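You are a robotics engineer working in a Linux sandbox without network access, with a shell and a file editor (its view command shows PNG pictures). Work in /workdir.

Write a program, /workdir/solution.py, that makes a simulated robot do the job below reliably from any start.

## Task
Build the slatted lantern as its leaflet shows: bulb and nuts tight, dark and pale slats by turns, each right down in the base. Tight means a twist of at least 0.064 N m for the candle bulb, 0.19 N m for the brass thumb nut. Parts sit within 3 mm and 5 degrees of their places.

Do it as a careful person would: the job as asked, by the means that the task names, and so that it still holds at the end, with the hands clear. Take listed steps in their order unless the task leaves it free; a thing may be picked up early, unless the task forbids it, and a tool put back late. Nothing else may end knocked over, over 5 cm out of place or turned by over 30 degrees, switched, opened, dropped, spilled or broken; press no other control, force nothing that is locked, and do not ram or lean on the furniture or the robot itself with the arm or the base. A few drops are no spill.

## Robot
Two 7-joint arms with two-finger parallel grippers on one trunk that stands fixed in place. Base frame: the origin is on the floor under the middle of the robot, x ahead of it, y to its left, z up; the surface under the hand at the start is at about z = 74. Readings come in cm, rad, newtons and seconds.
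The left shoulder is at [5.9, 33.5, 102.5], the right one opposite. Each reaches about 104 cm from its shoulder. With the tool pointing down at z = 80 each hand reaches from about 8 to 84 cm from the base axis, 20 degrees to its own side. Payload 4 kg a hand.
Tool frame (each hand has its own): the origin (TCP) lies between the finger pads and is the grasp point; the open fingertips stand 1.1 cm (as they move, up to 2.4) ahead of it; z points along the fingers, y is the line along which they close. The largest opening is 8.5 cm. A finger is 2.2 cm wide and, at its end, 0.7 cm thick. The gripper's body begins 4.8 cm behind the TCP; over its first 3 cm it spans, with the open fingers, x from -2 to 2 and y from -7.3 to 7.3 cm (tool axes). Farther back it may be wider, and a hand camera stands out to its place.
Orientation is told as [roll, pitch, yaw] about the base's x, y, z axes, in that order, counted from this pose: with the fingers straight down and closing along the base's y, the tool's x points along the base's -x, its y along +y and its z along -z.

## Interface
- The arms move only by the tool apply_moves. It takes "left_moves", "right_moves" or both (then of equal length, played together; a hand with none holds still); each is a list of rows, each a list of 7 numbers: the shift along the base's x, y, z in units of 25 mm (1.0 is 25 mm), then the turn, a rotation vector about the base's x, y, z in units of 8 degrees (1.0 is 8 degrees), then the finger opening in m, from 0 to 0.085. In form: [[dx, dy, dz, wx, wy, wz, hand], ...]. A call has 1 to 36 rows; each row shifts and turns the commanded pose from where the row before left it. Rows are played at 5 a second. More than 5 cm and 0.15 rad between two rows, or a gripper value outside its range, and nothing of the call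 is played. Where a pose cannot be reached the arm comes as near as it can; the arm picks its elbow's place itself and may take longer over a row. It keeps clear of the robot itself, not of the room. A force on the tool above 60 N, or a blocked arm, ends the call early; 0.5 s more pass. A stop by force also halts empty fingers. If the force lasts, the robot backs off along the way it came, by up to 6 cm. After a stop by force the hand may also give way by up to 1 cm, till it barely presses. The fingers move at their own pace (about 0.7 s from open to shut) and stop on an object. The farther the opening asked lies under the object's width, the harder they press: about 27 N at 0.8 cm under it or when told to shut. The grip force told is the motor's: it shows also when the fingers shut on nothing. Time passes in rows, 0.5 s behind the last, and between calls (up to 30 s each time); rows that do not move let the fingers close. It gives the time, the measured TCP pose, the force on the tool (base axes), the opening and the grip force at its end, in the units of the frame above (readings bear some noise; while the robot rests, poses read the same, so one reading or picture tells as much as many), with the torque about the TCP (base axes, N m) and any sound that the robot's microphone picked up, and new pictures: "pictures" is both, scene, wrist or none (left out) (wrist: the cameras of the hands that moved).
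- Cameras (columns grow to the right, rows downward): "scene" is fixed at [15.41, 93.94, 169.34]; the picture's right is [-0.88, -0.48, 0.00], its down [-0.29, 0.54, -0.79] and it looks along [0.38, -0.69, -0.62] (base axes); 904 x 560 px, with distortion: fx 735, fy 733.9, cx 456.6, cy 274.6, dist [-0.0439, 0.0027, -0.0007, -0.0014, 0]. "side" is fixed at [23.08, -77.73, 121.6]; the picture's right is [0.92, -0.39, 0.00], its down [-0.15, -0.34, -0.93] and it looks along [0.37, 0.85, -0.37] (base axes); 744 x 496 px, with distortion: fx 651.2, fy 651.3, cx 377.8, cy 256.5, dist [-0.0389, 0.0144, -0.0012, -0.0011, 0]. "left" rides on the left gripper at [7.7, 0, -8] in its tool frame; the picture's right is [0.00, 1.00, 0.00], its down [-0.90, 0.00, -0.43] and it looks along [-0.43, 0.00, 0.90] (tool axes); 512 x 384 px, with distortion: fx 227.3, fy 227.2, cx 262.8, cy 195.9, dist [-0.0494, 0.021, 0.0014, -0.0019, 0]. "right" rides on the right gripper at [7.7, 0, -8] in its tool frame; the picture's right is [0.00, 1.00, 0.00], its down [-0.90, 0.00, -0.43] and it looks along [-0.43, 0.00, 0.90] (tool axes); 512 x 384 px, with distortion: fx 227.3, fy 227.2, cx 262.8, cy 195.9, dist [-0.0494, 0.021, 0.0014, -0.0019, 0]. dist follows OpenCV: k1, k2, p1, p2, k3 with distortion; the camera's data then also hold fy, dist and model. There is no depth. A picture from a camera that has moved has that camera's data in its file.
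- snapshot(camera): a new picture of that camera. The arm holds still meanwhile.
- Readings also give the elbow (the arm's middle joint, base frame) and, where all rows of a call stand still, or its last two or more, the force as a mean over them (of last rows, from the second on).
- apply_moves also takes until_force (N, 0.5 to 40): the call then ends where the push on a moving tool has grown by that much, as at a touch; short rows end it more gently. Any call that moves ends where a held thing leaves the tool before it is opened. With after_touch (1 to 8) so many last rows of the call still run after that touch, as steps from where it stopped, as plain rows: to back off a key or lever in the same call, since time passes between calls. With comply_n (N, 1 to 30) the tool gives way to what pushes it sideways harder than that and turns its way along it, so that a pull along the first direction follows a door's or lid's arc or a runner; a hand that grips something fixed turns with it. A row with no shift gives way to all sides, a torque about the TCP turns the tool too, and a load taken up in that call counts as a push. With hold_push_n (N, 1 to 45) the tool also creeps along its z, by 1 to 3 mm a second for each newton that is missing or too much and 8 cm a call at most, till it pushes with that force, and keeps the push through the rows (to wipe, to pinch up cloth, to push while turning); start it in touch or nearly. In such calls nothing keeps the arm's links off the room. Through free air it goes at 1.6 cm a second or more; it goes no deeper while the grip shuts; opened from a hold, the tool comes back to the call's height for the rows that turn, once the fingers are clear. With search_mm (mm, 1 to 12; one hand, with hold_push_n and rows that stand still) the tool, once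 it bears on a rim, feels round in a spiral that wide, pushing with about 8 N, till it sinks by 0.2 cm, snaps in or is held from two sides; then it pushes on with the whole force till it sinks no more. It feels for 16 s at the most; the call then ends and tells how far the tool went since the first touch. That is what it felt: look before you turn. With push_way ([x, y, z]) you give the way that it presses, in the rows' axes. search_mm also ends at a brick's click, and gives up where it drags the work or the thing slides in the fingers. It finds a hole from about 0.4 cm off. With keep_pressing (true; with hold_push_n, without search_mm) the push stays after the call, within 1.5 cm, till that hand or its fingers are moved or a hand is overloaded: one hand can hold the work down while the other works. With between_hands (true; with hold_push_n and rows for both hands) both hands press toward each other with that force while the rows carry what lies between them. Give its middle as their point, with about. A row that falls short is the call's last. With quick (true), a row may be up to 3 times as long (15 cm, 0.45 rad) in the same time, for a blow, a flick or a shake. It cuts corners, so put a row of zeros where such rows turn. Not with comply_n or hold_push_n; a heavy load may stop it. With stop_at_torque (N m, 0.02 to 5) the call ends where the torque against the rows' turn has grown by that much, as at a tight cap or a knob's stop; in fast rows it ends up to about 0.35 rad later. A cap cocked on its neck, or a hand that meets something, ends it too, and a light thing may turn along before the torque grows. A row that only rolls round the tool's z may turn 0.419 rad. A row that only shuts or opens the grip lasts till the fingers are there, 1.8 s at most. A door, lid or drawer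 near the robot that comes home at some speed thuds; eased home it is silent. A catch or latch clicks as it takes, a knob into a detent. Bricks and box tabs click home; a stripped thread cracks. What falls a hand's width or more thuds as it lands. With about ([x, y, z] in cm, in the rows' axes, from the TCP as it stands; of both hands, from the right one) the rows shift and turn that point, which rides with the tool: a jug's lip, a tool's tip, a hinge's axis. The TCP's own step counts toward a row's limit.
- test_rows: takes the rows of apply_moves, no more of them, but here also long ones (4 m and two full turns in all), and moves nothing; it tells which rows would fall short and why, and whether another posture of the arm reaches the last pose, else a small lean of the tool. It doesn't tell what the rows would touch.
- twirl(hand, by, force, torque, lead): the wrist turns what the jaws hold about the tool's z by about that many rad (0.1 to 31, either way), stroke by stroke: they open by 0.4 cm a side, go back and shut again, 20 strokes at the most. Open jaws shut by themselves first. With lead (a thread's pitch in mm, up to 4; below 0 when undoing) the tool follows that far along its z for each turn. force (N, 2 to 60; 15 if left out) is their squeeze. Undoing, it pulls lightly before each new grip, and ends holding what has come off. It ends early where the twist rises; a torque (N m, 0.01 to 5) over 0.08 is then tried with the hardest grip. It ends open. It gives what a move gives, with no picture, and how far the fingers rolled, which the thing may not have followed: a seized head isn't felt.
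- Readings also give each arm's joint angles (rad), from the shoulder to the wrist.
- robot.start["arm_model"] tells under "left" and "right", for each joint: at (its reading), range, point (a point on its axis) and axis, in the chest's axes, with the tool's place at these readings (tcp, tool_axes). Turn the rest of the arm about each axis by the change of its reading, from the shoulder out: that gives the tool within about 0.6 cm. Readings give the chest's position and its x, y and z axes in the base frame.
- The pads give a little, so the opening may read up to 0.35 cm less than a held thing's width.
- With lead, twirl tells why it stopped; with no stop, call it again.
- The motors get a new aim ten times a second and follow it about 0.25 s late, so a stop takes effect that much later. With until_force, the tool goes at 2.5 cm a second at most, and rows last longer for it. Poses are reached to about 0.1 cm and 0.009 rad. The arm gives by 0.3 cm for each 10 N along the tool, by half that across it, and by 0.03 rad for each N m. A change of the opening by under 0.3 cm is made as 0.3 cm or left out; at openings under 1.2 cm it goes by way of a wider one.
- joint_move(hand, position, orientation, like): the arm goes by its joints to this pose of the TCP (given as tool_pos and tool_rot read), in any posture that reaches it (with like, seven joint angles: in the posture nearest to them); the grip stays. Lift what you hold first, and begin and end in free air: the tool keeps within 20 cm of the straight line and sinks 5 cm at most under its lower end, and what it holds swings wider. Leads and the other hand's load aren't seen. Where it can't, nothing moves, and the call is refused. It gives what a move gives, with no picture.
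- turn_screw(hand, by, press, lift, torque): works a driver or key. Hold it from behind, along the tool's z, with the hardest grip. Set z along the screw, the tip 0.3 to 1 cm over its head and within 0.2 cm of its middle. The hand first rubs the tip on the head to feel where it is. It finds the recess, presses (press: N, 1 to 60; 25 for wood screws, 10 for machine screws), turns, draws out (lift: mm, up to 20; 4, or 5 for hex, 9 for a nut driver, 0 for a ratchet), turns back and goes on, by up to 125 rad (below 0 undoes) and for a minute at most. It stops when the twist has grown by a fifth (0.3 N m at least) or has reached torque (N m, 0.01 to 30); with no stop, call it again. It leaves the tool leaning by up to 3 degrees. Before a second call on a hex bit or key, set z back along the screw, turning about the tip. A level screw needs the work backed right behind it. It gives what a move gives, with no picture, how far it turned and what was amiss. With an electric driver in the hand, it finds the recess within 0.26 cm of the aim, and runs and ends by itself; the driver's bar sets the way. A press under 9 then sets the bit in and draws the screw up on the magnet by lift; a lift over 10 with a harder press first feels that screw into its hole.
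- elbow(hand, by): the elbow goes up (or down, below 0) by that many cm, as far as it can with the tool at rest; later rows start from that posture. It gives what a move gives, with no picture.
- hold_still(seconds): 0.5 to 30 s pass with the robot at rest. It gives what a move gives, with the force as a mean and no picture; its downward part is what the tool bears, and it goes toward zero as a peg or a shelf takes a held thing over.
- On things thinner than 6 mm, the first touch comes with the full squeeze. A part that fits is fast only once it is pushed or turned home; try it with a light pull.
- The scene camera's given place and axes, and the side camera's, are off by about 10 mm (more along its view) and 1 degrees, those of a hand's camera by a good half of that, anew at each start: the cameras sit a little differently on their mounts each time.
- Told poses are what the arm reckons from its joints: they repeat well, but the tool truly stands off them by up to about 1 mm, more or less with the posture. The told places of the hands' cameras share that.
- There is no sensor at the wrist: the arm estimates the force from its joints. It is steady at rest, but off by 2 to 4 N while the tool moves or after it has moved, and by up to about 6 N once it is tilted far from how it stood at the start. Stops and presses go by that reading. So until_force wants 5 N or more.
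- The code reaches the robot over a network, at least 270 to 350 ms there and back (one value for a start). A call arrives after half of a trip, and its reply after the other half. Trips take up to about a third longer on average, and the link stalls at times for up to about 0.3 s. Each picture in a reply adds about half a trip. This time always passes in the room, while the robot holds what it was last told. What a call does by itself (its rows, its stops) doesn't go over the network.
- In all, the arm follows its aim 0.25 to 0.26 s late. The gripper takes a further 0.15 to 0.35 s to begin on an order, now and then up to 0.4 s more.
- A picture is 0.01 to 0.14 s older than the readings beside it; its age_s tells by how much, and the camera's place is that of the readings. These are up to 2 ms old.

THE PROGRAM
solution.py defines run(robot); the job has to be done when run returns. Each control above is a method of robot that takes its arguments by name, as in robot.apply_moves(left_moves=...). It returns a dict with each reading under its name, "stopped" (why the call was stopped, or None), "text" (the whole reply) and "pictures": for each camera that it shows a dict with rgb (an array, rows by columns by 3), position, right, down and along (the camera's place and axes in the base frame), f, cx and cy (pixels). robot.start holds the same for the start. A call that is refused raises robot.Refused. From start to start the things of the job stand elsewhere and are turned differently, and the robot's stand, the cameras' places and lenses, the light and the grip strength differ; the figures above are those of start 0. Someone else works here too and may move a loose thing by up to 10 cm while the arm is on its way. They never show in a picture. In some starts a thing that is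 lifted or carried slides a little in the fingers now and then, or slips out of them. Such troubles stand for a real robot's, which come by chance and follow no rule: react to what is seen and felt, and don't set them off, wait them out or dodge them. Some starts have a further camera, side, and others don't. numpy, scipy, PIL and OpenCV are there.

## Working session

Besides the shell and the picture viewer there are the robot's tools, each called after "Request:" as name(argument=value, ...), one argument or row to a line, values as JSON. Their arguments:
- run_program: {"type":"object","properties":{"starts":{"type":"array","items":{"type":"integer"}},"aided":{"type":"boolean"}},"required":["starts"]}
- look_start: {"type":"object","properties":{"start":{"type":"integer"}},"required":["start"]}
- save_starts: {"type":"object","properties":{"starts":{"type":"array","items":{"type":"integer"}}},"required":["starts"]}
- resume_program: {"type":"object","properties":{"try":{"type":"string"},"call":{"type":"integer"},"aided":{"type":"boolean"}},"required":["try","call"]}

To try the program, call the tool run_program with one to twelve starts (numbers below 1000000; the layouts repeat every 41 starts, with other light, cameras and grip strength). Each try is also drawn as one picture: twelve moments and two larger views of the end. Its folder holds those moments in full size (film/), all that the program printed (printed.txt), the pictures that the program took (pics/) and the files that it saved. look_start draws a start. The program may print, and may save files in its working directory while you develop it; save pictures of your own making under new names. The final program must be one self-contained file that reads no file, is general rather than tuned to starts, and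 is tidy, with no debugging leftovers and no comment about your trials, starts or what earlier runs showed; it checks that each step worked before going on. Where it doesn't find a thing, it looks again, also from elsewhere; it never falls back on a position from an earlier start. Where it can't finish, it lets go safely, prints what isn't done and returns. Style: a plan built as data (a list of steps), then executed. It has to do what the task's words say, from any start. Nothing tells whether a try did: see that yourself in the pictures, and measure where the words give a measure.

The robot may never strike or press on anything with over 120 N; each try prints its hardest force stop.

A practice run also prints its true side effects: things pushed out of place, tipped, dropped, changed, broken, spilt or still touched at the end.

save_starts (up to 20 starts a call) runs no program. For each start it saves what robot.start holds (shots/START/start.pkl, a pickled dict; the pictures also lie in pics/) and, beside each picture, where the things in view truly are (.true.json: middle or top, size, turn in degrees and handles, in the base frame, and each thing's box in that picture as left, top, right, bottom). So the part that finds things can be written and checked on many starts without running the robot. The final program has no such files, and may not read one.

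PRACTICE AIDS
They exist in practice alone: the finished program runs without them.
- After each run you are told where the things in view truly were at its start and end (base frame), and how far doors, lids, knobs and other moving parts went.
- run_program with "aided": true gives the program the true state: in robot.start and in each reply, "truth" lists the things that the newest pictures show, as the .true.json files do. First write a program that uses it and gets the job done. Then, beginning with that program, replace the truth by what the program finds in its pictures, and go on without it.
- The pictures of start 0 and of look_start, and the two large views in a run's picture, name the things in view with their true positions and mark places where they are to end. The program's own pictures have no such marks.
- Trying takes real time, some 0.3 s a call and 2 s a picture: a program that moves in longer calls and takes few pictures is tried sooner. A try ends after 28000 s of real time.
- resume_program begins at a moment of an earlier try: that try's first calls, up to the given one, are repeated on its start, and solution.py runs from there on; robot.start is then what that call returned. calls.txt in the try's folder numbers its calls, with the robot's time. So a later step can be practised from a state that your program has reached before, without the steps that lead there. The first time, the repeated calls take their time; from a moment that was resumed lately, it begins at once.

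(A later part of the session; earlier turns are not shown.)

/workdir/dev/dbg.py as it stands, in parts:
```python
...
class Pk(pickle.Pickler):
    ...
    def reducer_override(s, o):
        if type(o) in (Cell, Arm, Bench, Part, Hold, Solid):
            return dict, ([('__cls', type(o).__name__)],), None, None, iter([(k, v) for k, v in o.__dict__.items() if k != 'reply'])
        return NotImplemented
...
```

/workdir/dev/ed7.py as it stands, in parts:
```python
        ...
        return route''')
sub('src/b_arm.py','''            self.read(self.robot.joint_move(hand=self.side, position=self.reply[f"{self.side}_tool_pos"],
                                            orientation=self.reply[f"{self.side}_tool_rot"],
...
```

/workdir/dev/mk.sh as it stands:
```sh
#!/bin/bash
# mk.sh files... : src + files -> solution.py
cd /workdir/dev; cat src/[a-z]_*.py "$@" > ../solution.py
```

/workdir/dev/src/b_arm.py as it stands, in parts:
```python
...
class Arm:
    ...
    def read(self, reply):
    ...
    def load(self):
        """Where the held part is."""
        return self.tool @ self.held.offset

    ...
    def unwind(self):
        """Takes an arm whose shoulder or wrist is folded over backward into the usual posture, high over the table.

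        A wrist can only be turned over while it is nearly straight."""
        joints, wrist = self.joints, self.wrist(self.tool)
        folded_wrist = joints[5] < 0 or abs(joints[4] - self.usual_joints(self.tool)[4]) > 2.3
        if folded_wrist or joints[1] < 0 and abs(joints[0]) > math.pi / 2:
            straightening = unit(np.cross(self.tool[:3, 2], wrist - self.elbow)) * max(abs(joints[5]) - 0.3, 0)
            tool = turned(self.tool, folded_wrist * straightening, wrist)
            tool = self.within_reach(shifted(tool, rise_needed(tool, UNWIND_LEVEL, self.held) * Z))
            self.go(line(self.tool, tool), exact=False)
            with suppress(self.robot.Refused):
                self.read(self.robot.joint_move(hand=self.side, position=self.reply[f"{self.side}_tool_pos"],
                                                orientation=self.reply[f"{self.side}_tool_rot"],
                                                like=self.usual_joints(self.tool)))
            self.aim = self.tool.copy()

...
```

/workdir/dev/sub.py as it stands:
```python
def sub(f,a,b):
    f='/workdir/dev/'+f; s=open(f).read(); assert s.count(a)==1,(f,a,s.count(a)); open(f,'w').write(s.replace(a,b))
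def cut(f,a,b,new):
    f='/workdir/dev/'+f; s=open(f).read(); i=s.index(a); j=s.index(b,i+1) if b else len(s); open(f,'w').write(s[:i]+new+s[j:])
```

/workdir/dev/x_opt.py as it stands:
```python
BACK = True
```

Request:
resume_program(
  try="031_start163",
  call=737,
)

```text
start 163: the program ran to its end; ended at 2075 s after 5 calls; force stops 0; side effects: ln slat5 is still touched; picture: runs/035_start163/film.png
truly, at the start (base frame, cm): brass collar middle [51.7, 32.1, 75.9], turned 173.0 degrees; opal shade middle [67.2, 20.1, 80.7], turned 145.0 degrees; top frame middle [72.5, 33.0, 76.9], turned -90.0 degrees; corner sleeve middle [58.5, 40.0, 81.7], turned -90.0 degrees; corner sleeve middle [58.5, 34.5, 81.7], turned -90.0 degrees; corner sleeve middle [58.5, 29.0, 81.7], turned -90.0 degrees; corner sleeve middle [58.5, 23.5, 81.7], turned -90.0 degrees; dark slat middle [56.0, -21.3, 84.4], turned 0.0 degrees; pale slat middle [65.0, -26.3, 84.4], turned 0.0 degrees; dark slat middle [56.0, -31.3, 84.4], turned 0.0 degrees; pale slat middle [56.0, -26.3, 84.4], turned 0.0 degrees; dark slat middle [65.0, -36.3, 84.4], turned 0.0 degrees; pale slat middle [65.0, -21.3, 84.4], turned 0.0 degrees; dark slat middle [65.0, -31.3, 84.4], turned 0.0 degrees; pale slat middle [56.0, -36.3, 84.4], turned 0.0 degrees; candle bulb middle [65.7, -14.3, 77.0], turned 71.0 degrees
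truly, at the end (base frame, cm): brass collar middle [67.0, 1.1, 78.3], turned 142.0 degrees; opal shade middle [67.1, 1.1, 83.4], turned 130.0 degrees; top frame middle [67.1, 1.1, 91.1], turned -91.0 degrees; corner sleeve middle [61.1, -4.6, 84.1], turned -110.0 degrees; corner sleeve middle [61.4, 7.0, 84.1], turned -102.0 degrees; corner sleeve middle [72.7, -4.8, 84.1], turned -126.0 degrees; corner sleeve middle [72.9, 6.7, 84.1], turned -96.0 degrees; dark slat middle [69.0, 6.8, 85.0], turned -1.0 degrees; pale slat middle [65.0, -26.1, 84.4], turned 0.0 degrees; dark slat middle [65.0, -4.7, 85.0], turned -1.0 degrees; pale slat middle [56.0, -26.1, 84.4], turned 0.0 degrees; dark slat middle [61.3, 3.0, 85.0], turned 89.0 degrees; pale slat middle [96.6, -35.9, 131.4], turned 14.0 degrees; dark slat middle [72.8, -1.0, 85.0], turned 89.0 degrees; pale slat middle [56.0, -36.1, 84.4], turned 0.0 degrees; brass thumb nut middle [72.7, -4.9, 92.3], turned 166.0 degrees
[ 0.58  0.76  1.05  1.12  1.6  -1.53 -3.06]
elbow [ 0.58  0.76  1.05  1.12  1.6  -1.53 -3.06] [ 70.25  -4.61 113.24] yaw 165 lean 52 right hand out of reach, approached as far as the arm can: row 1
[ 0.63  0.83  1.25  1.12  1.47 -0.41 -3.08] [ 91.5  -29.69 127.18] yaw 127 lean 80
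same refused [-0.22  0.7  -0.71  1.08  1.77  0.49 -2.24] it found no way there; nothing moved
elbow [ 0.51  0.7   0.87  1.12  1.74 -0.2  -3.08] [ 91.46 -29.67 127.18] yaw 127 lean 80 right hand out of reach, approached as far as the arm can: row 1
same moved 5 [-0.22  0.7  -0.71  1.08  1.77  0.49 -2.24] [-0.21  0.7  -0.67  1.08  1.76  0.46 -2.25] 0.48
```

```bash
cd /workdir/dev; python - <<'EOF'
from sub import *
sub('src/b_arm.py','''            with suppress(self.robot.Refused):
''','''            with suppress(self.robot.Refused):
                self.read(self.robot.elbow(hand=self.side, by=30))
''')
sub('src/b_arm.py','''A wrist can only be turned over while it is nearly straight."""''','''A wrist is turned over while it is nearly straight and the elbow is high, so that the hand swings least."""''')
EOF
awk 'length>120' src/*.py; echo "STOP_AT = 1" > x_opt.py; ./mk.sh x_opt.py dbg.py; head -5 /workdir/runs/015_start10/moves.txt | cut -c1-400; head -3 /workdir/runs/015_start10/calls.txt
```

```text
1 t=1.1 apply_moves r 2  [ 42.92 -33.38 109.98] yaw 0 lean 0 f [2.2, -2.9, -2.3] tq [0.36, 0.28, -0.09] op 8.53 sq 0.0 q [ 2.11 -0.66  1.34  1.57  0.65  1.71  2.43] 
2 t=9.9 joint_move r 0 {'hand': 'right', 'position': [42.92, -33.38, 109.98], 'orientation': [-0.004, -0.004, 0.007], 'like': [-1.0345926535897938, 0.6560000000000001, -1.7995926535897926, 1.5709999999999997, 0.649, 1.71, 2.4290000000000003]} [ 42.91 -33.37 109.98] yaw 1 lean 1 f [0.3, 0.2, -1.5] tq [-0.02, 0.06, 0.0] op 8.53 sq 0.0 q [-0.94  0.65 -1.72  1.52  0.66  1.71  2.43] 
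3 t=12.9 apply_moves l 10  [ 56.01  44.09 108.97] yaw 0 lean 20 f [2.1, 0.0, 0.4] tq [0.04, 0.37, -0.09] op 8.53 sq 0.0 q [-0.84  0.8  -1.16  0.95  0.38  1.73  3.06] 
3 t=12.9 apply_moves r 10  [ 56.07 -24.01 109.02] yaw 25 lean 8 f [0.5, -0.9, 0.3] tq [0.04, 0.1, -0.01] op 8.53 sq 0.1 q [-0.27  0.9  -1.44  0.87  0.87  2.    2.88] 
4 snap left 1
1 1.1 s apply_moves
2 9.9 s joint_move
3 12.9 s apply_moves
```

Request:
resume_program(
  try="015_start10",
  call=0,
)

```text
refused: call: 1 to 309 in that try
```

```bash
cd /workdir/dev; cat > x_sh.py <<'EOF'

_run2 = run
def run(robot):
    if 'arm_model' not in robot.start: robot.start['arm_model'] = pickle.load(open('/workdir/shots/10/start.pkl', 'rb'))['arm_model']
    _run2(robot); print(''.join(l[:420] + '\n' for l in open('moves.txt').read().split('\n')[:6])); print(open('log.txt').read())
EOF
./mk.sh x_opt.py dbg.py x_sh.py
```

```text
(no output)
```

Request:
resume_program(
  try="015_start10",
  call=1,
)

```text
start 10: the program ran to its end; ended at 46 s after 24 calls; force stops 0; side effects: none; picture: runs/036_start10/film.png
truly, at the start (base frame, cm): brass collar middle [66.7, 8.7, 75.9], turned -77.0 degrees; opal shade middle [53.6, 19.8, 80.7], turned -96.0 degrees; top frame middle [72.5, 23.0, 76.9], turned -90.0 degrees; corner sleeve middle [58.5, 30.0, 81.7], turned -90.0 degrees; corner sleeve middle [58.5, 24.5, 81.7], turned -90.0 degrees; corner sleeve middle [58.5, 19.0, 81.7], turned -90.0 degrees; corner sleeve middle [58.5, 13.5, 81.7], turned -90.0 degrees; dark slat middle [56.0, -31.3, 84.4], turned 0.0 degrees; pale slat middle [65.0, -36.3, 84.4], turned 0.0 degrees; dark slat middle [56.0, -41.3, 84.4], turned 0.0 degrees; pale slat middle [56.0, -36.3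, 84.4], turned 0.0 degrees; dark slat middle [65.0, -46.3, 84.4], turned 0.0 degrees; pale slat middle [65.0, -31.3, 84.4], turned 0.0 degrees; dark slat middle [65.0, -41.3, 84.4], turned 0.0 degrees; pale slat middle [56.0, -46.3, 84.4], turned 0.0 degrees; candle bulb middle [61.5, -23.5, 79.8], turned -90.0 degrees
truly, at the end (base frame, cm): brass collar middle [66.7, 8.7, 75.9], turned -77.0 degrees; opal shade middle [53.6, 19.8, 80.7], turned -96.0 degrees; top frame middle [72.5, 23.0, 76.9], turned -90.0 degrees; corner sleeve middle [58.5, 30.0, 81.7], turned -90.0 degrees; corner sleeve middle [58.5, 24.5, 81.7], turned -90.0 degrees; corner sleeve middle [58.5, 19.0, 81.7], turned -90.0 degrees; corner sleeve middle [58.5, 13.5, 81.7], turned -90.0 degrees; dark slat middle [56.0, -31.3, 84.4], turned 0.0 degrees; pale slat middle [65.0, -36.3, 84.4], turned 0.0 degrees; dark slat middle [56.0, -41.3, 84.4], turned 0.0 degrees; pale slat middle [56.0, -36.3, 84.4], turned 0.0 degrees; dark slat middle [65.0, -46.3, 84.4], turned 0.0 degrees; pale slat middle [65.0, -31.3, 84.4], turned 0.0 degrees; dark slat middle [65.0, -41.3, 84.4], turned 0.0 degrees; pale slat middle [56.0, -46.3, 84.4], turned 0.0 degrees; candle bulb middle [61.5, -23.5, 79.8], turned -90.0 degrees
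stopped early
END call 24 t=45.2 real 79 pics 14
1 t=2.1 apply_moves r 1  [ 42.92 -33.36 110.22] yaw 0 lean 0 f [1.4, -1.2, -3.8] tq [0.2, 0.17, -0.06] op 8.53 sq 0.0 q [ 2.11 -0.65  1.34  1.56  0.65  1.72  2.43] 
2 t=4.8 elbow r 0 {'hand': 'right', 'by': 30} [ 42.94 -33.34 110.24] yaw 0 lean 0 f [-0.9, -1.5, -1.5] tq [0.16, -0.11, 0.16] op 8.53 sq 0.0 q [ 2.24 -0.2   2.12  1.56  0.17  1.48  3.01] right hand out of reach, approached as far as the arm can: row 1
3 t=14.6 joint_move r 0 {'hand': 'right', 'position': [42.94, -33.34, 110.24], 'orientation': [-0.003, 0.0, 0.007], 'like': [-1.0301940571213912, 0.33980060427134834, -1.4041720667033706, 1.5441704871483604, 0.3382416687363792, 1.5426384736194756, 2.772358773982472]} [ 42.97 -33.34 110.26] yaw 0 lean 0 f [-0.2, 0.3, -2.4] tq [-0.06, 0.0, -0.04] op 8.53 sq 0.1 q [-0.94  0.41 -1.37  1.5   0.4   1.56  2.72] 
4 t=18.3 apply_moves l 10  [ 55.94  43.85 108.97] yaw -0 lean 20 f [2.3, -1.0, 1.8] tq [0.31, 0.26, -0.09] op 8.53 sq 0.1 q [-0.84  0.8  -1.17  0.96  0.38  1.72  3.06] 
4 t=18.3 apply_moves r 10  [ 55.99 -23.99 108.95] yaw 25 lean 8 f [-0.6, -2.1, -1.5] tq [0.42, -0.07, -0.09] op 8.53 sq 0.0 q [-0.25  0.81 -1.18  0.88  0.67  1.91  2.98] 
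5 snap left 1

STEP 0 call 0 t=1.1 real 0: find the parts
    survey cpu 29 lantern [66.91 -8.98 77.56] ax [0. 0.] tilt 0.0 hd -0.1
      top frame [72.47 22.99 76.41] ax [ 0.1 -0.1] tilt 0.1 hd -0.1 0.74
      opal shade [53.58 19.83 75.16] ax [0. 0.] tilt 0.0 hd 0.0 0.76
      brass collar [66.66  8.69 75.16] ax [0. 0.] tilt 0.0 hd 0.0 0.75
      candle bulb [ 61.31 -23.47  75.51] ax [0.7 0.4] tilt 0.8 hd -0.0 0.72
      thumb nut [ 82.43 -26.28  75.16] ax [0. 0.] tilt 0.0 hd 0.0 0.75
      thumb nut [53.96  2.04 75.16] ax [0. 0.] tilt 0.0 hd 0.0 0.73
      thumb nut [ 51.16 -19.89  75.16] ax [0. 0.] tilt 0.0 hd 0.0 0.72
      thumb nut [51.99 11.83 75.16] ax [0. 0.] tilt 0.0 hd 0.0 0.71
      bulb holder [ 61.39 -23.47  75.28] ax [-0.1  2.4] tilt 2.4 hd -0.1 0.50
stopped early
END call 24 t=45.2 real 79 pics 14
```

```bash
cd /workdir/dev; printf "STOP_AT = 23\nRESUME = ('031_start163', 22, 725)\n" > x_opt.py; ./mk.sh x_opt.py dbg.py
```

```text
(no output)
```

Request:
resume_program(
  try="031_start163",
  call=725,
)

```text
start 163: the program ran to its end; ended at 2025 s after 0 calls; force stops 0; side effects: none; picture: runs/037_start163/film.png
truly, at the start (base frame, cm): brass collar middle [51.7, 32.1, 75.9], turned 173.0 degrees; opal shade middle [67.2, 20.1, 80.7], turned 145.0 degrees; top frame middle [72.5, 33.0, 76.9], turned -90.0 degrees; corner sleeve middle [58.5, 40.0, 81.7], turned -90.0 degrees; corner sleeve middle [58.5, 34.5, 81.7], turned -90.0 degrees; corner sleeve middle [58.5, 29.0, 81.7], turned -90.0 degrees; corner sleeve middle [58.5, 23.5, 81.7], turned -90.0 degrees; dark slat middle [56.0, -21.3, 84.4], turned 0.0 degrees; pale slat middle [65.0, -26.3, 84.4], turned 0.0 degrees; dark slat middle [56.0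, -31.3, 84.4], turned 0.0 degrees; pale slat middle [56.0, -26.3, 84.4], turned 0.0 degrees; dark slat middle [65.0, -36.3, 84.4], turned 0.0 degrees; pale slat middle [65.0, -21.3, 84.4], turned 0.0 degrees; dark slat middle [65.0, -31.3, 84.4], turned 0.0 degrees; pale slat middle [56.0, -36.3, 84.4], turned 0.0 degrees; candle bulb middle [65.7, -14.3, 77.0], turned 71.0 degrees
truly, at the end (base frame, cm): brass collar middle [67.0, 1.1, 78.3], turned 142.0 degrees; opal shade middle [67.1, 1.1, 83.4], turned 130.0 degrees; top frame middle [67.1, 1.1, 91.1], turned -91.0 degrees; corner sleeve middle [61.1, -4.6, 84.1], turned -110.0 degrees; corner sleeve middle [61.4, 7.0, 84.1], turned -102.0 degrees; corner sleeve middle [72.7, -4.8, 84.1], turned -126.0 degrees; corner sleeve middle [72.9, 6.7, 84.1], turned -96.0 degrees; dark slat middle [69.0, 6.8, 85.0], turned -1.0 degrees; pale slat middle [65.0, -26.1, 84.4], turned 0.0 degrees; dark slat middle [65.0, -4.7, 85.0], turned -1.0 degrees; pale slat middle [56.0, -26.1, 84.4], turned 0.0 degrees; dark slat middle [61.3, 3.0, 85.0], turned 89.0 degrees; pale slat middle [65.0, -21.1, 84.4], turned 0.0 degrees; dark slat middle [72.8, -1.0, 85.0], turned 89.0 degrees; pale slat middle [56.0, -36.1, 84.4], turned 0.0 degrees; candle bulb middle [67.0, 1.0, 83.0], turned 115.0 degrees
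Traceback (most recent call last):
_pickle.PicklingError: Can't pickle <class '<run_path>.Cell'>: import of module '<run_path>' failed
END call 725 t=2024.6 real 0 pics 0
```

```bash
cd /workdir/runs; R=$(ls -d 0*_start163 | tail -1); echo $R; cut -c1-200 $R/log.txt; cut -c1-420 $R/moves.txt | head -24
```

```text
037_start163
Traceback (most recent call last):
  File "solution.py", line 2640, in run
    try: _run(p)
         ~~~~^^^
  File "solution.py", line 2516, in run
    if not carry_out(cell, step):
           ~~~~~~~~~^^^^^^^^^^^^
  File "solution.py", line 2621, in carry_out
    Pk(open(f'state_{n:02d}.pkl', 'wb')).dump(cell)
    ~~~~~~~~~~~~~~~~~~~~~~~~~~~~~~~~~~~~~~~~~^^^^^^
_pickle.PicklingError: Can't pickle <class '<run_path>.Cell'>: import of module '<run_path>' failed
END call 725 t=2024.6 real 0 pics 0
```

```bash
cd /workdir/dev; python - <<'EOF'
from sub import *
sub('dbg.py',"if type(o) in (Cell, Arm,","if type(o) in (_Cell, Arm,")
EOF
./mk.sh x_opt.py dbg.py; uptime; ps aux --sort=-%cpu | head -5 | cut -c1-200
```

```text
 04:48:13 up 1 day,  5:56,  0 users,  load average: 0.00, 0.00, 0.00
USER       PID %CPU %MEM    VSZ   RSS TTY      STAT START   TIME COMMAND
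root        51  0.6  0.0      0     0 ?        S    Dec27  12:28 [kswapd0]
root         1  0.3  0.3  69164 16180 ?        S<Ll Dec27   6:33 /process_api --firecracker-init --addr 0.0.0.0:2024 --max-ws-buffer-size 32768 --block-local-connections --log-vsock-port 5002 --contro
root     30931  0.1  0.0      0     0 ?        I    04:46   0:00 [kdamond.0]
```

Request:
resume_program(
  try="031_start163",
  call=725,
)

```text
start 163: the program ran to its end; ended at 2230 s after 91 calls; force stops 0; side effects: none; picture: runs/038_start163/film.png
truly, at the start (base frame, cm): brass collar middle [51.7, 32.1, 75.9], turned 173.0 degrees; opal shade middle [67.2, 20.1, 80.7], turned 145.0 degrees; top frame middle [72.5, 33.0, 76.9], turned -90.0 degrees; corner sleeve middle [58.5, 40.0, 81.7], turned -90.0 degrees; corner sleeve middle [58.5, 34.5, 81.7], turned -90.0 degrees; corner sleeve middle [58.5, 29.0, 81.7], turned -90.0 degrees; corner sleeve middle [58.5, 23.5, 81.7], turned -90.0 degrees; dark slat middle [56.0, -21.3, 84.4], turned 0.0 degrees; pale slat middle [65.0, -26.3, 84.4], turned 0.0 degrees; dark slat middle [56.0, -31.3, 84.4], turned 0.0 degrees; pale slat middle [56.0, -26.3, 84.4], turned 0.0 degrees; dark slat middle [65.0, -36.3, 84.4], turned 0.0 degrees; pale slat middle [65.0, -21.3, 84.4], turned 0.0 degrees; dark slat middle [65.0, -31.3, 84.4], turned 0.0 degrees; pale slat middle [56.0, -36.3, 84.4], turned 0.0 degrees; candle bulb middle [65.7, -14.3, 77.0], turned 71.0 degrees
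truly, at the end (base frame, cm): brass collar middle [67.0, 1.1, 78.3], turned 142.0 degrees; opal shade middle [67.1, 1.1, 83.4], turned 130.0 degrees; top frame middle [67.1, 1.1, 91.1], turned -91.0 degrees; corner sleeve middle [61.1, -4.6, 84.1], turned -110.0 degrees; corner sleeve middle [61.4, 7.0, 84.1], turned -102.0 degrees; corner sleeve middle [72.8, -4.8, 84.1], turned -126.0 degrees; corner sleeve middle [72.9, 6.7, 84.1], turned -96.0 degrees; dark slat middle [69.1, 6.8, 85.0], turned -1.0 degrees; pale slat middle [65.0, -26.1, 84.4], turned 0.0 degrees; dark slat middle [65.0, -4.7, 85.0], turned -1.0 degrees; pale slat middle [56.0, -26.1, 84.4], turned 0.0 degrees; dark slat middle [61.3, 3.0, 85.0], turned 89.0 degrees; pale slat middle [72.9, 2.8, 85.0], turned 89.0 degrees; dark slat middle [72.8, -1.0, 85.0], turned 89.0 degrees; pale slat middle [56.0, -36.1, 84.4], turned 0.0 degrees; candle bulb middle [67.0, 1.0, 83.0], turned 115.0 degrees
pale slat into the far side: the right arm stopped: the arm fell short
pale slat into the far side: the right arm stopped: the arm fell short
stopped early
END call 816 t=2229.1 real 465 pics 31
```

```bash
cd /workdir/runs; R=$(ls -d 0*_start163 | tail -1); echo $R; cut -c1-200 $R/log.txt; cut -c1-420 $R/moves.txt | head -24
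```

```text
038_start163
STEP 22 call 725 t=2024.6 real 0: pale slat into the far side
    pick 725 right [ 63.63 -20.63  93.47] yaw 2 lean 67 held [-1.39  0.   17.89] yaw 0 lean 67 open 2.3 cost 2.29
    sight 728 r pale slat: [ 65.01 -21.43  75.6 ] ax [0.1 2.6] tilt 2.6 hd -0.0 moved [ 0.01  0.   -0.  ] 0.2deg merit 0.76 agr 0.84 seen 0.50 cpu 0.1
pale slat into the far side: the right arm stopped: the arm fell short
  RECOVER 737 False
pale slat into the far side: the right arm stopped: the arm fell short
  RECOVER 744 True
    sight 752 r pale slat: [ 65.47 -21.24  95.2 ] ax [-2.  -0.4] tilt 2.0 hd -1.1 moved [ 0.49  0.09 -0.03] 1.9deg merit 0.73 agr 0.73 seen 0.79 cpu 0.1
    watch 754 [ 65.24 -11.33  92.67] yaw -90 lean 35 cpu 0.3
    sight 757 lr pale slat: [ 65.09 -21.33  79.6 ] ax [-1.2  0. ] tilt 1.2 hd 0.6 moved [-0.51  0.03 -0.07] 1.2deg merit 0.82 agr 0.82 seen 1.04 cpu 0.4 | top frame off [0.   0.01 0.01] -0.0
    steer 759 x2 miss [0.   0.03 0.02] ax [-0.11 -0.23] tool [ 63.34 -21.54  97.65] yaw -0 lean 68
    lower 760 short -0.14 miss [ 0.1 -0.1] f [ 4.3 -3.1  3.7] op 0.48 
    sight 762 lr pale slat: [ 64.48 -21.34  75.45] ax [ 1.  -0.6] tilt 1.2 hd -1.6 moved [-0.66  0.07 -0.11] 2.8deg merit 0.87 agr 0.87 seen 0.83 cpu 0.4 | top frame off [ 0.   -0.01  0.  ] -0.0
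    survey cpu 5 lantern [66.99  1.12 77.67] ax [0. 0.] tilt 0.0 hd -1.1
      pale slat [ 65.   -21.36  75.57] ax [ 0.2 -0.2] tilt 0.3 hd 0.0 0.70
      pale slat [ 55.92 -25.89  75.59] ax [ 0.8 -0.7] tilt 1.1 hd -0.2 0.52
      pale slat [ 64.94 -26.2   75.42] ax [0.5 1.1] tilt 1.2 hd 0.9 0.51
      pale slat [ 56.14 -36.22  75.65] ax [-1.3  0.3] tilt 1.3 hd 0.2 0.47
      bulb holder [ 61.53 -13.39  75.34] ax [0.  0.3] tilt 0.3 hd 0.3 0.83
    pick 790 right [ 63.71 -21.43  93.56] yaw -0 lean 63 held [-1.35  0.   17.99] yaw 0 lean 63 open 2.3 cost 2.48
    sight 792 r pale slat: [ 64.98 -21.34  75.57] ax [ 0.2 -0.2] tilt 0.3 hd 0.3 moved [-0.03  0.02 -0.  ] 0.3deg merit 0.75 agr 0.76 seen 0.59 cpu 0.1
    sight 799 r pale slat: [72.84  2.23 95.18] ax [-0.2  2.1] tilt 2.1 hd 88.9 moved [-0.01 -0.64 -0.05] 2.0deg merit 0.65 agr 0.65 seen 0.85 cpu 0.2
    sight 801 r pale slat: [72.56  2.77 95.25] ax [0.5 0.4] tilt 0.7 hd 88.6 moved [-0.05 -0.16 -0.03] 0.6deg merit 0.66 agr 0.66 seen 0.82 cpu 0.2
    watch 802 [ 61.75   5.68 105.55] yaw -15 lean 19 cpu 0.2
    sight 805 lr pale slat: [73.    3.53 92.4 ] ax [-0.4 -1.8] tilt 1.9 hd 86.8 moved [0.12 0.87 0.15] 3.1deg merit 0.74 agr 0.74 seen 1.58 cpu 0.5 | top frame off [0.05 0.01 0.  ] -0.3
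    steer 806 x1 miss [ 0.01  0.02 -0.01] ax [ 0.01 -0.01] tool [ 72.87   1.43 110.17] yaw 89 lean 63
    sight 808 lr pale slat: [72.86  2.89 92.25] ax [ 0.4 -0.1] tilt 0.4 hd 87.1 moved [-0.03 -0.03 -0.02] 1.6deg merit 0.73 agr 0.73 seen 1.59 cpu 0.5 | top frame off [0.05 0.02 0.01] -0.3
    steer 808 x0 miss [-0.03 -0.   -0.02] ax [ 0.1  -0.09] tool [ 72.87   1.43 110.17] yaw 89 lean 63
    lower 810 short 0.23 miss [0.1  0.07] f [ 0.2 -1.7  8. ] op 0.48 
    sight 812 lr pale slat: [72.95  3.06 76.41] ax [ 0.1 -0.9] tilt 0.9 hd 88.9 moved [0.03 0.09 0.01] 0.7deg merit 0.37 agr 0.64 seen 0.44 cpu 0.5 | top frame off [0.04 0.04 0.01] -0.2
    sight 816 lr pale slat: [72.83  3.14 76.19] ax [ 0.1 -1.5] tilt 1.5 hd 89.7 moved [0.01 0.24 0.02] 1.8deg merit 0.25 agr 0.67 seen 0.69 cpu 0.3 | top frame off [0.05 0.02 0.01] -0.3
stopped early
END call 816 t=2229.1 real 465 pics 31
726 t=2030.5 apply_moves r 22  [62.49 -8.73 99.01] yaw -138 lean 35 f [2.5, -2.7, 1.6] tq [0.64, 0.46, 0.2] op 2.27 sq 0.1 q [ 0.35  0.42 -0.1   1.71  0.2   0.41  0.16] 
727 t=2035.8 apply_moves r 22  [ 63.59 -20.66 100.33] yaw 2 lean 67 f [6.3, -3.2, 2.5] tq [0.6, 0.81, 0.31] op 2.27 sq 0.0 q [ 1.33  1.12  1.65  2.27  0.73 -0.86  1.58] 
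728 snap right 1
729 t=2037.4 apply_moves r 1  [ 63.63 -20.59 100.33] yaw 2 lean 67 f [4.5, -3.2, 1.5] tq [0.61, 0.43, 0.19] op 2.27 sq 0.0 q [ 1.33  1.11  1.64  2.27  0.74 -0.86  1.58] 
730 t=2041.0 apply_moves r 7 {'until_force': 12} [ 63.57 -20.67  93.46] yaw 2 lean 67 f [4.7, -3.8, 0.4] tq [0.65, 0.25, 0.53] op 2.27 sq 0.1 q [ 1.28  1.31  1.53  2.32  0.52 -0.96  1.59] 
731 t=2042.4 apply_moves r 1  [ 63.64 -20.72  93.44] yaw 2 lean 67 f [5.0, -4.9, 1.1] tq [0.6, 0.37, 0.32] op 0.48 sq 29.8 q [ 1.28  1.31  1.53  2.31  0.52 -0.96  1.59] 
732 t=2045.4 apply_moves r 11  [ 63.62 -20.59 113.2 ] yaw 2 lean 67 f [4.5, -4.1, 1.4] tq [0.72, 0.35, 0.34] op 0.48 sq 29.5 q [ 1.5   0.76  1.8   2.08  1.24 -0.56  1.38] 
733 t=2047.9 apply_moves r 8  [ 63.25 -28.41 125.65] yaw -8 lean 71 f [6.6, -4.2, 1.3] tq [0.78, 0.28, 0.13] op 0.48 sq 30.5 q [ 1.52  0.78  2.06  1.83  1.92 -0.55  0.73] 
734 t=2050.9 elbow r 0 {'hand': 'right', 'by': 30} [ 63.23 -28.45 125.63] yaw -8 lean 71 f [4.1, -4.0, -0.4] tq [0.76, 0.13, 0.2] op 0.48 sq 30.3 q [ 1.69  0.49  1.86  1.84  2.81 -0.24 -0.  ] right hand out of reach, approached as far as the arm can: row 1
736 t=2057.1 apply_moves r 24  [ 68.28 -13.13 119.15] yaw -143 lean 42 f [2.8, -4.6, 0.4] tq [0.8, 0.25, 0.42] op 0.48 sq 30.1 q [ 0.89  0.63  1.45  1.22  1.9  -1.38 -2.12] 
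737 t=2059.7 apply_moves r 23  [ 70.01  -7.67 116.89] yaw 170 lean 45 f [0.8, -3.9, 0.8] tq [0.54, 0.17, 0.34] op 0.48 sq 30.1 q [ 0.62  0.76  1.27  1.02  1.62 -1.62 -3.06] right hand out of reach, approached as far as the arm can: row 9 (row 9: joint 7 at its end (1 is at the shoulder); short by 0.4 cm and 0.07 rad)
738 t=2061.5 apply_moves l 1  [ 51.64   5.37 101.  ] yaw -15 lean 35 f [-0.1, -0.1, 0.9] tq [0.04, 0.48, 0.05] op 8.51 sq 0.0 q [ 0.03  0.36 -0.85  1.88  0.99  0.68  1.93] 
739 t=2062.5 apply_moves r 1  [ 69.99  -7.65 116.99] yaw 170 lean 45 f [0.2, -3.0, 0.6] tq [0.47, 0.19, 0.19] op 0.48 sq 30.1 q [ 0.63  0.78  1.32  1.02  1.58 -1.65 -3.06] right hand out of reach, approached as far as the arm can: row 1 (row 1: joint 7 at its end (1 is at the shoulder); short by 1.9 cm and 0.0 rad)
740 t=2065.4 apply_moves l 10  [ 45.02  43.97 103.07] yaw 30 lean 0 f [-0.6, -1.1, -0.4] tq [0.04, 0.05, 0.04] op 8.51 sq 0.0 q [-0.94  0.39 -0.93  1.59  0.32  1.32  2.58] 
741 t=2070.5 apply_moves r 20  [ 89.98 -32.09 139.14] yaw 132 lean 91 f [4.4, -4.4, 0.7] tq [0.57, -0.06, 0.59] op 0.48 sq 30.3 q [ 0.64  0.79  1.36  1.02  1.57 -0.33 -3.07] 
742 t=2071.7 elbow r 0 {'hand': 'right', 'by': 30} [ 89.95 -32.11 139.22] yaw 132 lean 91 f [4.6, -4.1, 1.5] tq [0.6, 0.02, 0.49] op 0.48 sq 30.2 q [ 0.63  0.77  1.31  1.01  1.61 -0.3  -3.07] right hand out of reach, approached as far as the arm can: row 1
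744 t=2073.1 apply_moves r 21  [ 89.93 -31.99 139.03] yaw 132 lean 91 f [5.1, -4.2, 1.2] tq [0.57, -0.05, 0.52] op 0.48 sq 30.1 q [ 0.63  0.77  1.3   1.02  1.6  -0.29 -3.06] right hand out of reach, approached as far as the arm can: row 1 (row 1: joint 7 at its end (1 is at the shoulder); short by 2.0 cm and 0.105 rad)
745 t=2074.1 apply_moves l 1  [ 45.04  44.01 105.07] yaw 30 lean 0 f [0.5, 0.3, -0.7] tq [-0.05, 0.35, -0.13] op 8.51 sq 0.0 q [-0.94  0.37 -0.94  1.55  0.3   1.37  2.6 ] 
746 t=2075.1 apply_moves r 1  [ 89.94 -32.05 139.31] yaw 132 lean 91 f [5.9, -4.7, 2.1] tq [0.6, 0.09, 0.45] op 0.48 sq 29.8 q [ 0.62  0.76  1.28  1.02  1.57 -0.29 -3.02] right hand out of reach, approached as far as the arm can: row 1 (row 1: joint 7 at its end (1 is at the shoulder); short by 1.8 cm and 0.0 rad)
747 t=2076.1 apply_moves l 1  [ 45.01  43.93 102.97] yaw 30 lean 0 f [-1.3, -1.9, 0.0] tq [0.44, 0.01, 0.02] op 8.51 sq 0.1 q [-0.93  0.39 -0.92  1.59  0.32  1.32  2.57] 
748 t=2077.2 apply_moves r 1  [ 89.93 -32.01 139.33] yaw 132 lean 91 f [6.2, -4.5, 2.0] tq [0.61, 0.07, 0.37] op 0.48 sq 30.3 q [ 0.62  0.76  1.28  1.02  1.57 -0.29 -3.02] 
749 t=2078.5 elbow r 0 {'hand': 'right', 'by': 30} [ 89.91 -32.03 139.36] yaw 132 lean 91 f [6.4, -3.7, 1.8] tq [0.65, 0.02, 0.17] op 0.48 sq 29.8 q [ 0.61  0.74  1.22  1.02  1.62 -0.26 -3.02] right hand out of reach, approached as far as the arm can: row 1
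751 t=2086.1 apply_moves r 32  [ 63.33 -21.42 113.07] yaw 0 lean 68 f [5.2, -3.2, 0.7] tq [0.8, 0.29, 0.41] op 0.48 sq 30.4 q [ 1.29  1.18  2.14  2.11  1.19 -1.18  1.11] 
752 snap right 2
```

```bash
cd /workdir/dev; rm -rf src_039; cp -r src src_039; ./mk.sh dbg.py; python -m pyflakes ../solution.py 2>/dev/null | head; sync; free -m
```

```text
               total        used        free      shared  buff/cache   available
Mem:            3984         373        3614          13         241        3610
Swap:              0           0           0
```

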